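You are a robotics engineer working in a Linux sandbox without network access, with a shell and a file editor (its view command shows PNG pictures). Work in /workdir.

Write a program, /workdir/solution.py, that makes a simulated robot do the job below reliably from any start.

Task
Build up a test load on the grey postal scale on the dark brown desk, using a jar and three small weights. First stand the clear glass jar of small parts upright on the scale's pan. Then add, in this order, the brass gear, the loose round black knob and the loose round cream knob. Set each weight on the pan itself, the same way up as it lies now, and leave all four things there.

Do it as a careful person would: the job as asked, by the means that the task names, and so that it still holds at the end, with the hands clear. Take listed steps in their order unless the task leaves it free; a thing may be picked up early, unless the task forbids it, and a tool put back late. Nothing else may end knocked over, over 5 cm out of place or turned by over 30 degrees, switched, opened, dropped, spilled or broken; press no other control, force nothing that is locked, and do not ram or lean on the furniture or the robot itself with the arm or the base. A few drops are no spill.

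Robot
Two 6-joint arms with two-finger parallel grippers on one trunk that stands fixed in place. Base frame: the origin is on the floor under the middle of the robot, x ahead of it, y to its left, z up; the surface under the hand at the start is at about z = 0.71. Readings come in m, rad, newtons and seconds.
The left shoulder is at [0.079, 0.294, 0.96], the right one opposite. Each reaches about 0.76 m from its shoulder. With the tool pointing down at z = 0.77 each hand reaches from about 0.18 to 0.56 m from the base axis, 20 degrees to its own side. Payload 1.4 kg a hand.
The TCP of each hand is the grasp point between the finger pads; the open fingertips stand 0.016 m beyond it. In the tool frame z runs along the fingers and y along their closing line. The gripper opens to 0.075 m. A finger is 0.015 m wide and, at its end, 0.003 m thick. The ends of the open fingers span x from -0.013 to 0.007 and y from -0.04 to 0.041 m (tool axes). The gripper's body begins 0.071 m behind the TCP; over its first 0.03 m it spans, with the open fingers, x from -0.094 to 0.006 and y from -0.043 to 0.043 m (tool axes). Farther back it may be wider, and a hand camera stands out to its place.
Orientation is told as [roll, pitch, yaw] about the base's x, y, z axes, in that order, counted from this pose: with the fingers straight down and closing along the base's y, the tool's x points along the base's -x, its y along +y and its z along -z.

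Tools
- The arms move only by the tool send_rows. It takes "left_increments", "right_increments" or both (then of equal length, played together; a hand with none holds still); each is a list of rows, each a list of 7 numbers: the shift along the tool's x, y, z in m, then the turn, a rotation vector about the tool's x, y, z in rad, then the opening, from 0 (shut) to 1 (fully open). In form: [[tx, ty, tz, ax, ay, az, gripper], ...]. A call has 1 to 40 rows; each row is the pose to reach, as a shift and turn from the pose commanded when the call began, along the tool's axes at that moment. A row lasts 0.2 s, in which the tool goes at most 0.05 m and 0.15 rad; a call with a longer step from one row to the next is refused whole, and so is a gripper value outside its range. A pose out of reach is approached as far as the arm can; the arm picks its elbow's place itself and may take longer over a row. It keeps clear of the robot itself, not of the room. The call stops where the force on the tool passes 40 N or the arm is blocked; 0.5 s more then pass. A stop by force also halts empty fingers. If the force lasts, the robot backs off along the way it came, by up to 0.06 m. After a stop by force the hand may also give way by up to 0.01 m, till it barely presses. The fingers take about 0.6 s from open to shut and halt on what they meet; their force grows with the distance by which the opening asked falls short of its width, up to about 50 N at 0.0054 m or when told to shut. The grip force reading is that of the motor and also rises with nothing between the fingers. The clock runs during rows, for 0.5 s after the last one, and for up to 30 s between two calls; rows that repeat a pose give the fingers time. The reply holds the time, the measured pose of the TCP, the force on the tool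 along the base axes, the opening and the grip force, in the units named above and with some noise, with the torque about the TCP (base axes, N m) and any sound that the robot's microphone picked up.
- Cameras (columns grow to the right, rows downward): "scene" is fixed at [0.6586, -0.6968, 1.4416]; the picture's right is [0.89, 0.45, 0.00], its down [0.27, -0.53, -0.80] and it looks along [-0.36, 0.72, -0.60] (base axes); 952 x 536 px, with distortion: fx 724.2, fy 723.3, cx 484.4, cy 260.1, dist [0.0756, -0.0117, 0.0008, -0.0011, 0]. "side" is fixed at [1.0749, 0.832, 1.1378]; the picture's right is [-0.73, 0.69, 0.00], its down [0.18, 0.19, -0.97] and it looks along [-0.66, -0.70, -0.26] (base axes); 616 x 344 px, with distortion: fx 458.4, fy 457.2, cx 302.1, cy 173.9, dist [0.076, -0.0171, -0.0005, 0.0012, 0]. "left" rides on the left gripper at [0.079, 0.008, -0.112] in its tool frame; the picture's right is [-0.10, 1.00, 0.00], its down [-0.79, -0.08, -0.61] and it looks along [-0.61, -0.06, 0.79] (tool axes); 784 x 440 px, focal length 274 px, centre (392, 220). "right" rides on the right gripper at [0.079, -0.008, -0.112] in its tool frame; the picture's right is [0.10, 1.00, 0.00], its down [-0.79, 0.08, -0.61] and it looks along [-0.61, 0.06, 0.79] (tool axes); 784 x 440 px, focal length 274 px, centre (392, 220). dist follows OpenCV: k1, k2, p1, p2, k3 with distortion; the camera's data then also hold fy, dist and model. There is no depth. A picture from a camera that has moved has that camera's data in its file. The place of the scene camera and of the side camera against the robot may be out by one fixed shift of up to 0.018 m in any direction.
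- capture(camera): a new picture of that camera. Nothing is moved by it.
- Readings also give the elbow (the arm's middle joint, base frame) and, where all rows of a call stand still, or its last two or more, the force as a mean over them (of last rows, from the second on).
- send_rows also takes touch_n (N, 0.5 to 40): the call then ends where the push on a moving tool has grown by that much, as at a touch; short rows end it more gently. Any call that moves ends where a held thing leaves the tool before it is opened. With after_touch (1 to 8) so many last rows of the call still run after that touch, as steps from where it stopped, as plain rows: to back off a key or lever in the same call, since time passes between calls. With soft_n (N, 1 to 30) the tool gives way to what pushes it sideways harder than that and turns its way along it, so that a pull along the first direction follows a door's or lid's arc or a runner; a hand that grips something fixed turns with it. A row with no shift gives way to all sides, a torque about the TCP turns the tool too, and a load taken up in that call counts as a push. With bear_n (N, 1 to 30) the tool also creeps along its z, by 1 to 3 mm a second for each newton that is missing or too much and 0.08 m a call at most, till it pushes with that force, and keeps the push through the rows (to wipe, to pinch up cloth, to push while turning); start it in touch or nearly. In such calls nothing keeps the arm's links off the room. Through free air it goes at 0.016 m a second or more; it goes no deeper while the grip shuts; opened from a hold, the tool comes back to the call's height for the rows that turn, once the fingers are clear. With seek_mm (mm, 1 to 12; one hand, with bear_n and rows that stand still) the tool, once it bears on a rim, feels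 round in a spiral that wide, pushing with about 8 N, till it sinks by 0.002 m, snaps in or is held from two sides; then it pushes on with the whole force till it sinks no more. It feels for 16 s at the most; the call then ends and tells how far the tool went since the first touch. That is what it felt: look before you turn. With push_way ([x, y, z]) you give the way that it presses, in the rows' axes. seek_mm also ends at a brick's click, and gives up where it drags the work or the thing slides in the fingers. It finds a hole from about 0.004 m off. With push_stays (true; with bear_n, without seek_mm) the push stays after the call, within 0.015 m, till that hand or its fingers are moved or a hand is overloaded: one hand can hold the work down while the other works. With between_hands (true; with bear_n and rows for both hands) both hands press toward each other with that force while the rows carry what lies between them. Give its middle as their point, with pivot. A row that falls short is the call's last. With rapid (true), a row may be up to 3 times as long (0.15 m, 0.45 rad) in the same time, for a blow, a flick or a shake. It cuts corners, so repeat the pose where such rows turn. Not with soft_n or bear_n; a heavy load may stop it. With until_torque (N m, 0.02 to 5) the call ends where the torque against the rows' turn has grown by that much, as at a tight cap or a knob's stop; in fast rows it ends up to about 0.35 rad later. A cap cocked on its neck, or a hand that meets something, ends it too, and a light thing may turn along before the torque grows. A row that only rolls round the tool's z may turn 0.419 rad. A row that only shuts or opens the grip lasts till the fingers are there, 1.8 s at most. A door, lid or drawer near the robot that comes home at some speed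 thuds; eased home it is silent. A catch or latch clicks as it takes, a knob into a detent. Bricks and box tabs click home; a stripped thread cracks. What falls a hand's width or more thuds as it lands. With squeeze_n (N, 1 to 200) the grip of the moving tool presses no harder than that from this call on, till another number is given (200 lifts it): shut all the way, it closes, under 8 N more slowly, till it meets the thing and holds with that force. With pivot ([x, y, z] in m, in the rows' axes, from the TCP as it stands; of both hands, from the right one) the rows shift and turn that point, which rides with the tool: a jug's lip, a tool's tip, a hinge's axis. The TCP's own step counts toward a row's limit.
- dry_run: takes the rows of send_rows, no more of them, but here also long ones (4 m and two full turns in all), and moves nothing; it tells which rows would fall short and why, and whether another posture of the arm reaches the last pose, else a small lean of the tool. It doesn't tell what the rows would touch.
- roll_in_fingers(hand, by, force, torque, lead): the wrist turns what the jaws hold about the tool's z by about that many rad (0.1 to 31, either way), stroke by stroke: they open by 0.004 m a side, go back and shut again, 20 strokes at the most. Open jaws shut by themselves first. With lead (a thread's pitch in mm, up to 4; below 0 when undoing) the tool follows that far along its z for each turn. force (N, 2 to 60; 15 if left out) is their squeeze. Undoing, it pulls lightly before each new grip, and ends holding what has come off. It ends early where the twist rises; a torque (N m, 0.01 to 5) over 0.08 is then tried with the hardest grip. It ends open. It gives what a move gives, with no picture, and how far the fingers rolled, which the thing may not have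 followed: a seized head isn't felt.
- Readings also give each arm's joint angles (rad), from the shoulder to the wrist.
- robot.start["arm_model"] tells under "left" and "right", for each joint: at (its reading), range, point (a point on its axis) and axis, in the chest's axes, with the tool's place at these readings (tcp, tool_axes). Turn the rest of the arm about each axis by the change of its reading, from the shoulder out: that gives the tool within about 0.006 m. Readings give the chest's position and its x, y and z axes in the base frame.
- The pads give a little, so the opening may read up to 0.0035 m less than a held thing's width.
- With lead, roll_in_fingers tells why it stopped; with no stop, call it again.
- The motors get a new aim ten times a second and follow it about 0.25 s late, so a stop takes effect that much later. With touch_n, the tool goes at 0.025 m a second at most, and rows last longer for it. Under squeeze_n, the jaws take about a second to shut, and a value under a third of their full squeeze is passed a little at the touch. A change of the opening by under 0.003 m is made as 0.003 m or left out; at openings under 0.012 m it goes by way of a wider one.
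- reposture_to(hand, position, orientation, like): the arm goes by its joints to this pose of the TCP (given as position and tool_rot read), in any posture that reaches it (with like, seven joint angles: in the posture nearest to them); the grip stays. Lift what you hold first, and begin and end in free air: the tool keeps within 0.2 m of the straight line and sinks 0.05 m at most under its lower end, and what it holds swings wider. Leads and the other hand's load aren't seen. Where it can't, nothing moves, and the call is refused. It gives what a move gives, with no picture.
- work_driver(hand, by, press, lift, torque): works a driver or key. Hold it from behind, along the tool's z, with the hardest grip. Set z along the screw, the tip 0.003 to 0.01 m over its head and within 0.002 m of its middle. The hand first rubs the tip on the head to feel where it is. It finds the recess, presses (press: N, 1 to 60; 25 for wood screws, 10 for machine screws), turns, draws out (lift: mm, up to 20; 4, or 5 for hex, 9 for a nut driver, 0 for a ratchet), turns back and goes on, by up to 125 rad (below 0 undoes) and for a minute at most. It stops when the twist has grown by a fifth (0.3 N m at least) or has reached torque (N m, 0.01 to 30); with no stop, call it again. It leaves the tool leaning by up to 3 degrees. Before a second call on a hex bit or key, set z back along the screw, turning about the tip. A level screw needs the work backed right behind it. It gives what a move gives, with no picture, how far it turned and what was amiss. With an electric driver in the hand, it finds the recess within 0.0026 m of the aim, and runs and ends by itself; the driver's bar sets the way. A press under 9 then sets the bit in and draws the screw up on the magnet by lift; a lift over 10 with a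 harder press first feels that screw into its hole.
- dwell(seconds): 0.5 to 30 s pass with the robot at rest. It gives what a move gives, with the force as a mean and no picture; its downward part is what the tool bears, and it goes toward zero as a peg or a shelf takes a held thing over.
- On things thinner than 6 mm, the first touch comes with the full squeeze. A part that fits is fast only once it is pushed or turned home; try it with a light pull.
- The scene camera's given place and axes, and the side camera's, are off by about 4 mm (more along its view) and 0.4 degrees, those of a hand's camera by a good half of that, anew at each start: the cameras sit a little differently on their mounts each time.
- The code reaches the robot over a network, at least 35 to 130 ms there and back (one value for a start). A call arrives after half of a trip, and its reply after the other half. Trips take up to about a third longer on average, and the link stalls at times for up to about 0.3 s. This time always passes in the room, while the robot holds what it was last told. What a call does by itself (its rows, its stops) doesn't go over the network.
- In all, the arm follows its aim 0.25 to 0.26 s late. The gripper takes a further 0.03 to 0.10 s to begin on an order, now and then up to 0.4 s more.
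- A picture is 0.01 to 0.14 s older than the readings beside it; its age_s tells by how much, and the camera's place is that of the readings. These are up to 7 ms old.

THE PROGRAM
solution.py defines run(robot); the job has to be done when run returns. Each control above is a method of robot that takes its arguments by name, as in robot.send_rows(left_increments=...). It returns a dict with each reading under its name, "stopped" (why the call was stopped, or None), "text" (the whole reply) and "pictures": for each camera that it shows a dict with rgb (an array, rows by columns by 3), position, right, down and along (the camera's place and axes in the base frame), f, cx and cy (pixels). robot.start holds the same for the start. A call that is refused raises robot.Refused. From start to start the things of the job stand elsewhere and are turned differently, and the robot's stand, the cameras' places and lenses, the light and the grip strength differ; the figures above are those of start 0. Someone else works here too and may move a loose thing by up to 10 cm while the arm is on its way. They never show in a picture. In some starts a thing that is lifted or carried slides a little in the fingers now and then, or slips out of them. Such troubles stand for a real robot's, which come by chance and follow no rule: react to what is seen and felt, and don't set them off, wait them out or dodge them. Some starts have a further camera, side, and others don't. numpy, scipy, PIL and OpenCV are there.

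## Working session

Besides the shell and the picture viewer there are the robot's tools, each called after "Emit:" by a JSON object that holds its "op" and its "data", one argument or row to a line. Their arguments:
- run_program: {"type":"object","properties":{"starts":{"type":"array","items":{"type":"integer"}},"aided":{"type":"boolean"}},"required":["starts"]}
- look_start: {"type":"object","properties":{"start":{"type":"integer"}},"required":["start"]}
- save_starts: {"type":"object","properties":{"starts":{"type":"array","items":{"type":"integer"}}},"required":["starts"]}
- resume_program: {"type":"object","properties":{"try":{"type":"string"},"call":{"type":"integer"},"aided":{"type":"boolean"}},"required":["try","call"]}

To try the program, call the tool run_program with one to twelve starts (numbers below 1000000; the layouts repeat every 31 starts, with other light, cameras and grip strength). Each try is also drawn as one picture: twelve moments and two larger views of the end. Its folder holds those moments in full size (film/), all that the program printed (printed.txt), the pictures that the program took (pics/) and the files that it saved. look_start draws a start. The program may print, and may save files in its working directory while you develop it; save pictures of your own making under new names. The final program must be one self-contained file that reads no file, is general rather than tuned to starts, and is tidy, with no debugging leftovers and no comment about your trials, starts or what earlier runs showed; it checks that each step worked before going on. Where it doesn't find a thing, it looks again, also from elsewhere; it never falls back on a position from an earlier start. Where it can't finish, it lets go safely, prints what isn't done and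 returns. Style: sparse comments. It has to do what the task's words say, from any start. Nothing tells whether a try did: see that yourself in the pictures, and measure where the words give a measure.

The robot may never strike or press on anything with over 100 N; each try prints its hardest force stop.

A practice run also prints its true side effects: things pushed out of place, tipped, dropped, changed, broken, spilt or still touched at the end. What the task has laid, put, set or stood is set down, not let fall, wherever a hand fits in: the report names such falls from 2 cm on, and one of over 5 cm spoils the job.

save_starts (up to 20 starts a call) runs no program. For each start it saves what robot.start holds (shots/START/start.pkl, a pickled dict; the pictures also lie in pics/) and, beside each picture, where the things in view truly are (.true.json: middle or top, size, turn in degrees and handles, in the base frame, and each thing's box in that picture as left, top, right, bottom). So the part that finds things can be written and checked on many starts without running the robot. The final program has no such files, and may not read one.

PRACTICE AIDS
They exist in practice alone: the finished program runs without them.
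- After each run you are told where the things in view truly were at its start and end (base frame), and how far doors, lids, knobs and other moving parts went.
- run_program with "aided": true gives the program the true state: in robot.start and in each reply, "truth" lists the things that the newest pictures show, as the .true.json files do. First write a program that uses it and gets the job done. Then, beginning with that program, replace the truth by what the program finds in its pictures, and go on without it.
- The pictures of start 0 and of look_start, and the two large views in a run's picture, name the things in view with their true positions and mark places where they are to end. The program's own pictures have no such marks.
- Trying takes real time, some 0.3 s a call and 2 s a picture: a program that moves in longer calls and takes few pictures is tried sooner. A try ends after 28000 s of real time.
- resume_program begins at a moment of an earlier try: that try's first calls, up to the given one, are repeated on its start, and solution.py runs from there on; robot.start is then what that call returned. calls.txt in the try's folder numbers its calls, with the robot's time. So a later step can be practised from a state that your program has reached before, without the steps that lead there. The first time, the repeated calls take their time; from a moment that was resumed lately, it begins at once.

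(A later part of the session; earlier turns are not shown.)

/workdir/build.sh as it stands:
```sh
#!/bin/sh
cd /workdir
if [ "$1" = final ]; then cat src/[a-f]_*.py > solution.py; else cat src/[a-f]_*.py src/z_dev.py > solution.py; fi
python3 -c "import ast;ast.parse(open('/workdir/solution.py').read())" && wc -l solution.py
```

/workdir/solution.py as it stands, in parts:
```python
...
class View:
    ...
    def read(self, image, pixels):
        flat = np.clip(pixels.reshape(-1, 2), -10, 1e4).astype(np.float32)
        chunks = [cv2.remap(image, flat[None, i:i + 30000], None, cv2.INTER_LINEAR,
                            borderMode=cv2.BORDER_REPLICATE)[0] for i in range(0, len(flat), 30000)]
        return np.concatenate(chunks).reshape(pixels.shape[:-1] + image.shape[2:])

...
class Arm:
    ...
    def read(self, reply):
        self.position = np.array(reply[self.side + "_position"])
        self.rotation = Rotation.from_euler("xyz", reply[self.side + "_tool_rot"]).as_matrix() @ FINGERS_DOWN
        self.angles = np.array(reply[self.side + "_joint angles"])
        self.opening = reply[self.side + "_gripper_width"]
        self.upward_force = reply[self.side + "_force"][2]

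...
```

Emit:
{"op": "run_program", "data": {
  "starts": [80,81,93,94,95,96,97,98,99,100,101,102],
  "aided": true
}}

```text
start 80: the program ran to its end; ended at 176 s after 161 calls; force stops 0; side effects: none; picture: runs/018_start80/film.png
truly, at the start (base frame, m): parts jar middle [0.454, -0.443, 0.76], turned -19.0 degrees; postal scale pan top [0.53, -0.126, 0.751], turned 0.0 degrees; brass gear middle [0.469, 0.011, 0.719], turned -87.0 degrees; spare knob middle [0.384, 0.031, 0.721], turned -117.0 degrees; spare knob middle [0.3, -0.177, 0.721], turned -69.0 degrees; postal scale middle [0.53, -0.148, 0.73], turned 0.0 degrees; desk left writing slide middle [0.534, -0.05, 0.661], slid to 0.0 (shut 0.0, open 0.3); desk left top drawer middle [0.504, -0.05, 0.557], slid to 0.0 (shut 0.0, open 0.38); wire spool middle [0.55, -0.471, 0.735], turned 0.0 degrees; bottle of cement middle [0.76, -0.01, 0.912], turned -90.0 degrees
truly, at the end (base frame, m): parts jar middle [0.577, -0.159, 0.801], turned 17.0 degrees; postal scale pan top [0.53, -0.126, 0.751], turned 0.0 degrees; brass gear middle [0.54, -0.084, 0.76], turned -93.0 degrees; spare knob middle [0.478, -0.082, 0.762], turned -136.0 degrees; spare knob middle [0.481, -0.17, 0.762], turned -109.0 degrees; book middle [0.05, 0.4, 0.671], turned 3.0 degrees; stiff coiled cable middle [0.26, 0.7, 0.825], turned 140.0 degrees; stiff coiled cable middle [0.26, 0.7, 0.803], turned 70.0 degrees; book middle [0.05, 0.4, 0.647], turned 0.0 degrees; stiff coiled cable middle [0.26, 0.7, 0.781], turned 0.0 degrees; wire spool middle [0.55, -0.471, 0.735], turned 0.0 degrees; postal scale middle [0.53, -0.148, 0.73], turned 0.0 degrees; book middle [0.03, 0.71, 0.85], turned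 3.0 degrees
truly, parts that move: desk left writing slide slides from 0 (shut) to 300 (open) mm: 0 at the start, 0 to 0 on the way, 0 at the end; desk left top drawer slides from 0 (shut) to 380 (open) mm: 0 at the start, 0 to 0 on the way, 0 at the end; gooseneck lamp power switch turns from 0 (shut) to 18 (open) degrees: -0 at the start, -0 to -0 on the way, -0 at the end; desk speaker volume knob turns from 0 (shut) to 180 (open) degrees: 0 at the start, 0 to 0 on the way, 0 at the end
Setback: the gear is no longer where it was.
The jar, the gear and both knobs stand on the pan.

start 81: the program ran to its end; ended at 185 s after 168 calls; force stops 0; side effects: none; picture: runs/018_start81/film.png
truly, at the start (base frame, m): parts jar middle [0.426, -0.236, 0.76], turned -6.0 degrees; postal scale pan top [0.48, 0.055, 0.751], turned 0.0 degrees; brass gear middle [0.293, 0.16, 0.719], turned 115.0 degrees; spare knob middle [0.301, -0.018, 0.721], turned 8.0 degrees; spare knob middle [0.263, -0.081, 0.721], turned 119.0 degrees; postal scale middle [0.48, 0.033, 0.73], turned 0.0 degrees; wire spool middle [0.5, -0.29, 0.735], turned 0.0 degrees; felt pen middle [0.72, -0.36, 0.966], turned 180.0 degrees; desk lamp power switch middle [0.744, -0.62, 0.905], turned to -0.0 degrees (shut 0.0, open 18.0); pot of pins middle [0.7, -0.735, 0.897], turned -90.0 degrees; bottle of cement middle [0.71, 0.04, 0.912], turned -90.0 degrees; felt pen middle [0.745, -0.384, 0.966], turned -90.0 degrees; bottle of ink middle [0.715, -0.005, 0.935], turned -90.0 degrees; pen cup middle [0.745, -0.36, 0.925], turned 0.0 degrees
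truly, at the end (base frame, m): parts jar middle [0.526, 0.024, 0.801], turned 20.0 degrees; postal scale pan top [0.48, 0.055, 0.751], turned 0.0 degrees; brass gear middle [0.504, 0.099, 0.76], turned 13.0 degrees; spare knob middle [0.429, 0.1, 0.762], turned 34.0 degrees; spare knob middle [0.43, 0.022, 0.762], turned -166.0 degrees; wire spool middle [0.5, -0.29, 0.735], turned 0.0 degrees
truly, parts that move: desk lamp power switch turns from 0 (shut) to 18 (open) degrees: -0 at the start, -0 to -0 on the way, -0 at the end; desk left writing slide slides from 0 (shut) to 300 (open) mm: 0 at the start, 0 to 0 on the way, 0 at the end; desk left top drawer slides from 0 (shut) to 380 (open) mm: 0 at the start, 0 to 0 on the way, 0 at the end
Setback: the gear is no longer where it was.
Setback: the gear is not in the fingers.
The jar, the gear and both knobs stand on the pan.

start 93: the program ran to its end; ended at 156 s after 148 calls; force stops 0; side effects: none; picture: runs/018_start93/film.png
truly, at the start (base frame, m): parts jar middle [0.522, -0.062, 0.76], turned 162.0 degrees; postal scale pan top [0.53, 0.122, 0.751], turned 0.0 degrees; brass gear middle [0.379, 0.118, 0.719], turned 26.0 degrees; spare knob middle [0.346, 0.195, 0.721], turned 71.0 degrees; spare knob middle [0.329, -0.087, 0.721], turned -105.0 degrees; postal scale middle [0.53, 0.1, 0.73], turned 0.0 degrees; wire spool middle [0.55, -0.223, 0.735], turned 0.0 degrees; pot of pins middle [0.75, -0.685, 0.897], turned -90.0 degrees; desk lamp power switch middle [0.794, -0.57, 0.905], turned to -0.0 degrees (shut 0.0, open 18.0); felt pen middle [0.77, -0.31, 0.966], turned 180.0 degrees; desk left writing slide middle [0.534, 0.05, 0.661], slid to 0.0 (shut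 0.0, open 0.3)
truly, at the end (base frame, m): parts jar middle [0.578, 0.089, 0.801], turned 178.0 degrees; postal scale pan top [0.53, 0.122, 0.751], turned 0.0 degrees; brass gear middle [0.543, 0.163, 0.76], turned 3.0 degrees; spare knob middle [0.478, 0.156, 0.762], turned 71.0 degrees; spare knob middle [0.478, 0.08, 0.762], turned -43.0 degrees; wire spool middle [0.55, -0.223, 0.735], turned 0.0 degrees
truly, parts that move: desk lamp power switch turns from 0 (shut) to 18 (open) degrees: -0 at the start, -0 to -0 on the way, -0 at the end; desk left writing slide slides from 0 (shut) to 300 (open) mm: 0 at the start, 0 to 0 on the way, 0 at the end; desk left top drawer slides from 0 (shut) to 380 (open) mm: 0 at the start, 0 to 0 on the way, 0 at the end; desk left file drawer slides from 0 (shut) to 400 (open) mm: 0 at the start, 0 to 0 on the way, 0 at the end
The jar, the gear and both knobs stand on the pan.

start 94: the program ran to its end; ended at 153 s after 145 calls; force stops 0; side effects: none; picture: runs/018_start94/film.png
truly, at the start (base frame, m): parts jar middle [0.34, -0.269, 0.76], turned 93.0 degrees; postal scale pan top [0.462, -0.015, 0.751], turned 0.0 degrees; brass gear middle [0.434, 0.133, 0.719], turned 89.0 degrees; spare knob middle [0.304, -0.025, 0.721], turned -8.0 degrees; spare knob middle [0.328, -0.133, 0.721], turned 119.0 degrees; postal scale middle [0.462, -0.037, 0.73], turned 0.0 degrees; wire spool middle [0.482, -0.36, 0.735], turned 0.0 degrees
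truly, at the end (base frame, m): parts jar middle [0.506, -0.048, 0.801], turned 89.0 degrees; postal scale pan top [0.462, -0.015, 0.751], turned 0.0 degrees; brass gear middle [0.472, 0.023, 0.76], turned 44.0 degrees; spare knob middle [0.408, 0.02, 0.762], turned 23.0 degrees; spare knob middle [0.41, -0.059, 0.762], turned 104.0 degrees; wire spool middle [0.482, -0.36, 0.735], turned 0.0 degrees; book middle [0.05, 0.45, 0.671], turned 3.0 degrees; book middle [0.05, 0.45, 0.647], turned 0.0 degrees
truly, parts that move: desk left writing slide slides from 0 (shut) to 300 (open) mm: 0 at the start, 0 to 0 on the way, 0 at the end; gooseneck lamp power switch turns from 0 (shut) to 18 (open) degrees: -0 at the start, -0 to -0 on the way, -0 at the end; desk left top drawer slides from 0 (shut) to 380 (open) mm: 0 at the start, 0 to 0 on the way, 0 at the end; desk left file drawer slides from 0 (shut) to 400 (open) mm: 0 at the start, 0 to 0 on the way, 0 at the end
The jar, the gear and both knobs stand on the pan.

start 95: the program ran to its end; ended at 182 s after 157 calls; force stops 0; side effects: none; picture: runs/018_start95/film.png
truly, at the start (base frame, m): parts jar middle [0.394, -0.556, 0.76], turned 41.0 degrees; postal scale pan top [0.53, -0.233, 0.751], turned 0.0 degrees; brass gear middle [0.399, -0.011, 0.719], turned -14.0 degrees; spare knob middle [0.375, -0.121, 0.721], turned 23.0 degrees; spare knob middle [0.376, -0.459, 0.721], turned -137.0 degrees; desk left writing slide middle [0.534, -0.05, 0.661], slid to 0.0 (shut 0.0, open 0.3); postal scale middle [0.53, -0.255, 0.73], turned 0.0 degrees; floppy disk middle [0.4, -0.06, 0.536], turned -90.0 degrees; office chair seat middle [-0.185, -0.65, 0.744], turned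 to -0.0 degrees (shut 0.0, open 360.0); desk left top drawer middle [0.504, -0.05, 0.557], slid to 0.0 (shut 0.0, open 0.38)
truly, at the end (base frame, m): parts jar middle [0.576, -0.265, 0.801], turned 98.0 degrees; postal scale pan top [0.53, -0.233, 0.751], turned 0.0 degrees; brass gear middle [0.548, -0.194, 0.76], turned -61.0 degrees; spare knob middle [0.478, -0.187, 0.762], turned 26.0 degrees; spare knob middle [0.48, -0.278, 0.762], turned -107.0 degrees; gooseneck lamp middle [0.253, 0.67, 1.122], turned 0.0 degrees; desk microphone middle [0.05, 0.67, 1.086], turned 30.0 degrees; desk speaker middle [0.19, 0.73, 1.03], turned -20.0 degrees; postal scale middle [0.53, -0.255, 0.73], turned 0.0 degrees; stiff coiled cable middle [0.26, 0.7, 0.781], turned 0.0 degrees
truly, parts that move: desk left writing slide slides from 0 (shut) to 300 (open) mm: 0 at the start, 0 to 0 on the way, 0 at the end; office chair seat turns from 0 (shut) to 360 (open) degrees: -0 at the start, -0 to -0 on the way, -0 at the end; desk left top drawer slides from 0 (shut) to 380 (open) mm: 0 at the start, 0 to 0 on the way, 0 at the end; desk lamp power switch turns from 0 (shut) to 18 (open) degrees: -0 at the start, -0 to -0 on the way, -0 at the end; gooseneck lamp power switch turns from 0 (shut) to 18 (open) degrees: -0 at the start, -0 to -0 on the way, -0 at the end; desk speaker volume knob turns from 0 (shut) to 180 (open) degrees: 0 at the start, 0 to 0 on the way, 0 at the end; desk left file drawer slides from 0 (shut) to 400 (open) mm: 0 at the start, 0 to 0 on the way, 0 at the end
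Setback: the jar has moved.
The jar, the gear and both knobs stand on the pan.

start 96: the program ran to its end; ended at 173 s after 153 calls; force stops 0; side effects: none; picture: runs/018_start96/film.png
truly, at the start (base frame, m): parts jar middle [0.465, -0.212, 0.76], turned -178.0 degrees; postal scale pan top [0.48, -0.018, 0.751], turned 0.0 degrees; brass gear middle [0.43, 0.131, 0.719], turned -72.0 degrees; spare knob middle [0.295, 0.076, 0.721], turned -99.0 degrees; spare knob middle [0.335, -0.003, 0.721], turned 126.0 degrees; wire spool middle [0.5, -0.363, 0.735], turned 0.0 degrees; postal scale middle [0.48, -0.04, 0.73], turned 0.0 degrees; felt pen middle [0.72, -0.41, 0.966], turned 180.0 degrees; bottle of cement middle [0.71, -0.01, 0.912], turned -90.0 degrees; felt pen middle [0.745, -0.434, 0.966], turned -90.0 degrees; pen cup middle [0.745, -0.41, 0.925], turned 0.0 degrees; bottle of ink middle [0.715, -0.055, 0.935], turned -90.0 degrees; desk lamp power switch middle [0.744, -0.67, 0.905], turned to -0.0 degrees (shut 0.0, open 18.0); felt pen middle [0.745, -0.386, 0.966], turned 90.0 degrees
truly, at the end (base frame, m): parts jar middle [0.523, -0.05, 0.801], turned -96.0 degrees; postal scale pan top [0.48, -0.018, 0.751], turned 0.0 degrees; brass gear middle [0.495, 0.018, 0.76], turned -112.0 degrees; spare knob middle [0.428, 0.029, 0.762], turned -78.0 degrees; spare knob middle [0.432, -0.06, 0.762], turned 112.0 degrees; gooseneck lamp power switch middle [0.264, 0.624, 0.961], turned to -0.0 degrees (shut 0.0, open 18.0); gooseneck lamp middle [0.203, 0.67, 1.122], turned 0.0 degrees; wire spool middle [0.5, -0.363, 0.735], turned 0.0 degrees; desk speaker middle [0.14, 0.73, 1.03], turned -20.0 degrees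; stiff coiled cable middle [0.21, 0.7, 0.825], turned 140.0 degrees; desk microphone middle [0.0, 0.67, 1.086], turned 30.0 degrees; stiff coiled cable middle [0.21, 0.7, 0.803], turned 70.0 degrees; stiff coiled cable middle [0.21, 0.7, 0.781], turned 0.0 degrees; book middle [0.0, 0.4, 0.647], turned 0.0 degrees
truly, parts that move: desk lamp power switch turns from 0 (shut) to 18 (open) degrees: -0 at the start, -0 to -0 on the way, -0 at the end; gooseneck lamp power switch turns from 0 (shut) to 18 (open) degrees: -0 at the start, -0 to -0 on the way, -0 at the end; desk left writing slide slides from 0 (shut) to 300 (open) mm: 0 at the start, 0 to 0 on the way, 0 at the end; desk left top drawer slides from 0 (shut) to 380 (open) mm: 0 at the start, 0 to 0 on the way, 0 at the end; desk left file drawer slides from 0 (shut) to 400 (open) mm: 0 at the start, 0 to 0 on the way, 0 at the end; desk speaker volume knob turns from 0 (shut) to 180 (open) degrees: 0 at the start, 0 to 0 on the way, 0 at the end
Setback: the jar has moved.
The jar, the gear and both knobs stand on the pan.

start 97: the program ran to its end; ended at 155 s after 141 calls; force stops 0; side effects: none; picture: runs/018_start97/film.png
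truly, at the start (base frame, m): parts jar middle [0.547, -0.184, 0.76], turned 130.0 degrees; postal scale pan top [0.53, 0.009, 0.751], turned 0.0 degrees; brass gear middle [0.305, 0.119, 0.719], turned 173.0 degrees; spare knob middle [0.375, 0.062, 0.721], turned -116.0 degrees; spare knob middle [0.343, -0.178, 0.721], turned -177.0 degrees; postal scale middle [0.53, -0.013, 0.73], turned 0.0 degrees; wire spool middle [0.55, -0.336, 0.735], turned 0.0 degrees; desk left writing slide middle [0.534, -0.05, 0.661], slid to 0.0 (shut 0.0, open 0.3)
truly, at the end (base frame, m): parts jar middle [0.575, -0.021, 0.801], turned 144.0 degrees; postal scale pan top [0.53, 0.009, 0.751], turned 0.0 degrees; brass gear middle [0.543, 0.048, 0.76], turned 177.0 degrees; spare knob middle [0.479, 0.055, 0.762], turned -109.0 degrees; spare knob middle [0.48, -0.032, 0.762], turned 160.0 degrees; gooseneck lamp power switch middle [0.314, 0.624, 0.961], turned to -0.0 degrees (shut 0.0, open 18.0); gooseneck lamp middle [0.253, 0.67, 1.122], turned 0.0 degrees; desk speaker volume knob middle [0.17, 0.675, 0.962], turned to 0.0 degrees (shut 0.0, open 180.0); desk speaker middle [0.19, 0.73, 1.03], turned -20.0 degrees; book middle [0.05, 0.4, 0.671], turned 3.0 degrees; stiff coiled cable middle [0.26, 0.7, 0.825], turned 140.0 degrees; wire spool middle [0.55, -0.336, 0.735], turned 0.0 degrees; stiff coiled cable middle [0.26, 0.7, 0.803], turned 70.0 degrees; book middle [0.05, 0.4, 0.647], turned 0.0 degrees; stiff coiled cable middle [0.26, 0.7, 0.781], turned 0.0 degrees; book middle [0.03, 0.71, 0.85], turned 3.0 degrees
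truly, parts that move: desk left writing slide slides from 0 (shut) to 300 (open) mm: 0 at the start, 0 to 0 on the way, 0 at the end; gooseneck lamp power switch turns from 0 (shut) to 18 (open) degrees: -0 at the start, -0 to -0 on the way, -0 at the end; desk speaker volume knob turns from 0 (shut) to 180 (open) degrees: 0 at the start, 0 to 0 on the way, 0 at the end; desk left top drawer slides from 0 (shut) to 380 (open) mm: 0 at the start, 0 to 0 on the way, 0 at the end; desk left file drawer slides from 0 (shut) to 400 (open) mm: 0 at the start, 0 to 0 on the way, 0 at the end
The jar, the gear and both knobs stand on the pan.

start 98: the program ran to its end; ended at 189 s after 168 calls; force stops 0; side effects: none; picture: runs/018_start98/film.png
truly, at the start (base frame, m): parts jar middle [0.555, -0.381, 0.76], turned -122.0 degrees; postal scale pan top [0.53, -0.122, 0.751], turned 0.0 degrees; brass gear middle [0.298, 0.117, 0.719], turned 94.0 degrees; spare knob middle [0.379, -0.174, 0.721], turned 100.0 degrees; spare knob middle [0.333, -0.281, 0.721], turned -48.0 degrees; desk left writing slide middle [0.534, 0.0, 0.661], slid to 0.0 (shut 0.0, open 0.3); postal scale middle [0.53, -0.144, 0.73], turned 0.0 degrees; wire spool middle [0.55, -0.467, 0.735], turned 0.0 degrees; desk left top drawer middle [0.504, 0.0, 0.557], slid to 0.0 (shut 0.0, open 0.38)
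truly, at the end (base frame, m): parts jar middle [0.575, -0.154, 0.801], turned -83.0 degrees; postal scale pan top [0.53, -0.122, 0.751], turned 0.0 degrees; brass gear middle [0.544, -0.083, 0.76], turned 122.0 degrees; spare knob middle [0.477, -0.078, 0.762], turned 106.0 degrees; spare knob middle [0.481, -0.155, 0.762], turned -77.0 degrees; book middle [0.05, 0.45, 0.671], turned 3.0 degrees; book middle [0.05, 0.45, 0.647], turned 0.0 degrees; wire spool middle [0.55, -0.467, 0.735], turned 0.0 degrees; postal scale middle [0.53, -0.144, 0.73], turned 0.0 degrees
truly, parts that move: desk left writing slide slides from 0 (shut) to 300 (open) mm: 0 at the start, 0 to 0 on the way, 0 at the end; desk left top drawer slides from 0 (shut) to 380 (open) mm: 0 at the start, 0 to 0 on the way, 0 at the end; desk lamp power switch turns from 0 (shut) to 18 (open) degrees: -0 at the start, -0 to -0 on the way, -0 at the end; gooseneck lamp power switch turns from 0 (shut) to 18 (open) degrees: -0 at the start, -0 to -0 on the way, -0 at the end; desk speaker volume knob turns from 0 (shut) to 180 (open) degrees: 0 at the start, 0 to 0 on the way, 0 at the end
Setback: the jar is not in the fingers.
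The jar, the gear and both knobs stand on the pan.

start 99: the program ran to its end; ended at 176 s after 155 calls; force stops 0; side effects: none; picture: runs/018_start99/film.png
truly, at the start (base frame, m): parts jar middle [0.395, -0.287, 0.76], turned -63.0 degrees; postal scale pan top [0.53, -0.031, 0.751], turned 0.0 degrees; brass gear middle [0.528, 0.11, 0.719], turned 82.0 degrees; spare knob middle [0.376, -0.01, 0.721], turned 117.0 degrees; spare knob middle [0.298, -0.194, 0.721], turned -99.0 degrees; wire spool middle [0.55, -0.376, 0.735], turned 0.0 degrees; postal scale middle [0.53, -0.053, 0.73], turned 0.0 degrees; bottle of varnish middle [0.76, -0.24, 0.917], turned -90.0 degrees; oil pen middle [0.765, -0.19, 0.942], turned -90.0 degrees; desk left writing slide middle [0.534, -0.05, 0.661], slid to 0.0 (shut 0.0, open 0.3); tin of flux middle [0.76, -0.125, 0.9], turned -90.0 degrees; felt pen middle [0.77, -0.41, 0.966], turned 180.0 degrees; felt pen middle [0.795, -0.386, 0.966], turned 90.0 degrees; pen cup middle [0.795, -0.41, 0.925], turned 0.0 degrees; bottle of ink middle [0.765, -0.055, 0.935], turned -90.0 degrees; felt pen middle [0.795, -0.434, 0.966], turned -90.0 degrees
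truly, at the end (base frame, m): parts jar middle [0.574, -0.062, 0.801], turned -40.0 degrees; postal scale pan top [0.53, -0.031, 0.751], turned 0.0 degrees; brass gear middle [0.543, 0.011, 0.76], turned 40.0 degrees; spare knob middle [0.477, 0.017, 0.762], turned 113.0 degrees; spare knob middle [0.482, -0.073, 0.762], turned -155.0 degrees; wire spool middle [0.55, -0.376, 0.735], turned 0.0 degrees
truly, parts that move: desk left writing slide slides from 0 (shut) to 300 (open) mm: 0 at the start, 0 to 0 on the way, 0 at the end; desk left top drawer slides from 0 (shut) to 380 (open) mm: 0 at the start, 0 to 0 on the way, 0 at the end; desk left file drawer slides from 0 (shut) to 400 (open) mm: 0 at the start, 0 to 0 on the way, 0 at the end; desk speaker volume knob turns from 0 (shut) to 180 (open) degrees: 0 at the start, 0 to 0 on the way, 0 at the end; gooseneck lamp power switch turns from 0 (shut) to 18 (open) degrees: -0 at the start, -0 to -0 on the way, -0 at the end
The jar, the gear and both knobs stand on the pan.

start 100: the program ran to its end; ended at 159 s after 138 calls; force stops 0; side effects: none; picture: runs/018_start100/film.png
truly, at the start (base frame, m): parts jar middle [0.519, -0.353, 0.76], turned -133.0 degrees; postal scale pan top [0.48, -0.16, 0.751], turned 0.0 degrees; brass gear middle [0.305, -0.077, 0.719], turned -60.0 degrees; spare knob middle [0.32, -0.138, 0.721], turned -3.0 degrees; spare knob middle [0.333, -0.196, 0.721], turned 40.0 degrees; postal scale middle [0.48, -0.182, 0.73], turned 0.0 degrees; wire spool middle [0.5, -0.505, 0.735], turned 0.0 degrees; felt pen middle [0.72, -0.41, 0.966], turned 180.0 degrees; desk left top drawer middle [0.454, -0.05, 0.557], slid to 0.0 (shut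 0.0, open 0.38); bottle of varnish middle [0.71, -0.24, 0.917], turned -90.0 degrees; bottle of cement middle [0.71, -0.01, 0.912], turned -90.0 degrees; bottle of ink middle [0.715, -0.055, 0.935], turned -90.0 degrees; pen cup middle [0.745, -0.41, 0.925], turned 0.0 degrees
truly, at the end (base frame, m): parts jar middle [0.525, -0.193, 0.801], turned -113.0 degrees; postal scale pan top [0.48, -0.16, 0.751], turned 0.0 degrees; brass gear middle [0.495, -0.121, 0.76], turned -39.0 degrees; spare knob middle [0.429, -0.115, 0.762], turned 8.0 degrees; spare knob middle [0.433, -0.189, 0.762], turned 9.0 degrees; postal scale middle [0.48, -0.182, 0.73], turned 0.0 degrees; wire spool middle [0.5, -0.505, 0.735], turned 0.0 degrees
truly, parts that move: desk left top drawer slides from 0 (shut) to 380 (open) mm: 0 at the start, 0 to 0 on the way, 0 at the end; desk left writing slide slides from 0 (shut) to 300 (open) mm: 0 at the start, 0 to 0 on the way, 0 at the end; gooseneck lamp power switch turns from 0 (shut) to 18 (open) degrees: -0 at the start, -0 to -0 on the way, -0 at the end; desk speaker volume knob turns from 0 (shut) to 180 (open) degrees: 0 at the start, 0 to 0 on the way, 0 at the end
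The jar, the gear and both knobs stand on the pan.

start 101: the program ran to its end; ended at 180 s after 159 calls; force stops 0; side effects: none; picture: runs/018_start101/film.png
truly, at the start (base frame, m): parts jar middle [0.421, -0.32, 0.76], turned -29.0 degrees; postal scale pan top [0.582, -0.065, 0.751], turned 0.0 degrees; brass gear middle [0.367, 0.096, 0.719], turned -116.0 degrees; spare knob middle [0.382, 0.029, 0.721], turned 73.0 degrees; spare knob middle [0.44, -0.108, 0.721], turned -118.0 degrees; postal scale middle [0.582, -0.087, 0.73], turned 0.0 degrees; wire spool middle [0.602, -0.41, 0.735], turned 0.0 degrees
truly, at the end (base frame, m): parts jar middle [0.627, -0.098, 0.801], turned -7.0 degrees; postal scale pan top [0.582, -0.065, 0.751], turned 0.0 degrees; brass gear middle [0.596, -0.025, 0.76], turned -129.0 degrees; spare knob middle [0.53, -0.019, 0.762], turned 59.0 degrees; spare knob middle [0.534, -0.096, 0.762], turned -121.0 degrees; gooseneck lamp middle [0.253, 0.67, 1.122], turned 0.0 degrees; desk speaker volume knob middle [0.17, 0.675, 0.962], turned to -0.0 degrees (shut 0.0, open 180.0); desk microphone middle [0.05, 0.67, 1.086], turned 30.0 degrees; desk speaker middle [0.19, 0.73, 1.03], turned -20.0 degrees; stiff coiled cable middle [0.26, 0.7, 0.825], turned 140.0 degrees; stiff coiled cable middle [0.26, 0.7, 0.803], turned 70.0 degrees; stiff coiled cable middle [0.26, 0.7, 0.781], turned 0.0 degrees; wire spool middle [0.602, -0.41, 0.735], turned 0.0 degrees; book middle [0.03, 0.71, 0.85], turned 3.0 degrees
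truly, parts that move: desk left writing slide slides from 0 (shut) to 300 (open) mm: 0 at the start, 0 to 0 on the way, 0 at the end; desk speaker volume knob turns from 0 (shut) to 180 (open) degrees: -0 at the start, -0 to -0 on the way, -0 at the end; desk left top drawer slides from 0 (shut) to 380 (open) mm: 0 at the start, 0 to 0 on the way, 0 at the end; desk left file drawer slides from 0 (shut) to 400 (open) mm: 0 at the start, 0 to 0 on the way, 0 at the end; gooseneck lamp power switch turns from 0 (shut) to 18 (open) degrees: -0 at the start, -0 to -0 on the way, -0 at the end
The jar, the gear and both knobs stand on the pan.

start 102: the program ran to its end; ended at 170 s after 153 calls; force stops 0; side effects: none; picture: runs/018_start102/film.png
truly, at the start (base frame, m): parts jar middle [0.348, -0.343, 0.76], turned 128.0 degrees; postal scale pan top [0.53, -0.08, 0.751], turned 0.0 degrees; brass gear middle [0.368, 0.011, 0.719], turned -40.0 degrees; spare knob middle [0.318, -0.062, 0.721], turned -122.0 degrees; spare knob middle [0.396, -0.073, 0.721], turned 165.0 degrees; postal scale middle [0.53, -0.102, 0.73], turned 0.0 degrees; wire spool middle [0.55, -0.425, 0.735], turned 0.0 degrees; desk left writing slide middle [0.534, 0.0, 0.661], slid to 0.0 (shut 0.0, open 0.3); bottle of varnish middle [0.76, -0.19, 0.917], turned -90.0 degrees
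truly, at the end (base frame, m): parts jar middle [0.574, -0.113, 0.801], turned 171.0 degrees; postal scale pan top [0.53, -0.08, 0.751], turned 0.0 degrees; brass gear middle [0.541, -0.04, 0.76], turned -49.0 degrees; spare knob middle [0.476, -0.036, 0.762], turned -105.0 degrees; spare knob middle [0.479, -0.112, 0.762], turned 170.0 degrees; desk speaker volume knob middle [0.17, 0.725, 0.962], turned to 0.0 degrees (shut 0.0, open 180.0); gooseneck lamp middle [0.253, 0.72, 1.122], turned 0.0 degrees; wire spool middle [0.55, -0.425, 0.735], turned 0.0 degrees; desk microphone middle [0.05, 0.72, 1.086], turned 30.0 degrees; desk speaker middle [0.19, 0.78, 1.03], turned -20.0 degrees; stiff coiled cable middle [0.26, 0.75, 0.825], turned 140.0 degrees; stiff coiled cable middle [0.26, 0.75, 0.803], turned 70.0 degrees
truly, parts that move: desk left writing slide slides from 0 (shut) to 300 (open) mm: 0 at the start, 0 to 0 on the way, 0 at the end; desk left top drawer slides from 0 (shut) to 380 (open) mm: 0 at the start, 0 to 0 on the way, 0 at the end; desk left file drawer slides from 0 (shut) to 400 (open) mm: 0 at the start, 0 to 0 on the way, 0 at the end; desk speaker volume knob turns from 0 (shut) to 180 (open) degrees: 0 at the start, 0 to 0 on the way, 0 at the end
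The jar, the gear and both knobs stand on the pan.
```

```bash
cd /workdir; ./build.sh final; awk 'length>120{print FILENAME": "FNR": "length}' solution.py; python3 -m pyflakes solution.py 2>&1 | head; python3 - <<'E'
import ast,re,collections
s=open('solution.py').read();t=ast.parse(s)
names=[n.name for n in ast.walk(t) if isinstance(n,(ast.FunctionDef,ast.ClassDef))]+[x.id for n in t.body if isinstance(n,ast.Assign) for x in n.targets if isinstance(x,ast.Name)]
print('unused',[n for n in names if len(re.findall(r'\b'+n+r'\b',s))<2])
print(re.findall(r'truth|pickle|open\(|sleep|start \d+|TODO',s), len(re.findall(r'\n\n\n\n',s)))
E
grep -n "#" solution.py | cut -c1-150
```

```text
1118 solution.py
python3.13: No module named pyflakes
unused ['run']
[] 0
25:# Points of the hand, in tool axes.
47:# tips: height of the fingertips over the thing's foot; shut: the opening that holds it firmly;
48:# wish: its preferred offset from the pan's middle.
56:# foot: in tool axes; tilt: that of the tool which holds it upright; origin: the TCP's place and yaw at the grasp.
60:# ---------------------------------------------------------------- shapes
95:# Convex parts of each thing, from the middle of its foot, or from under the scale's pan or the lying jar's lid.
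115:# Cuts across a finger, from its tip back: tool z, front x, inner and outer face beyond the half opening.
142:# ---------------------------------------------------------------- pictures
260:# ---------------------------------------------------------------- where things are
604:# ---------------------------------------------------------------- arms
677:# ---------------------------------------------------------------- planning
789:# ---------------------------------------------------------------- the job
```

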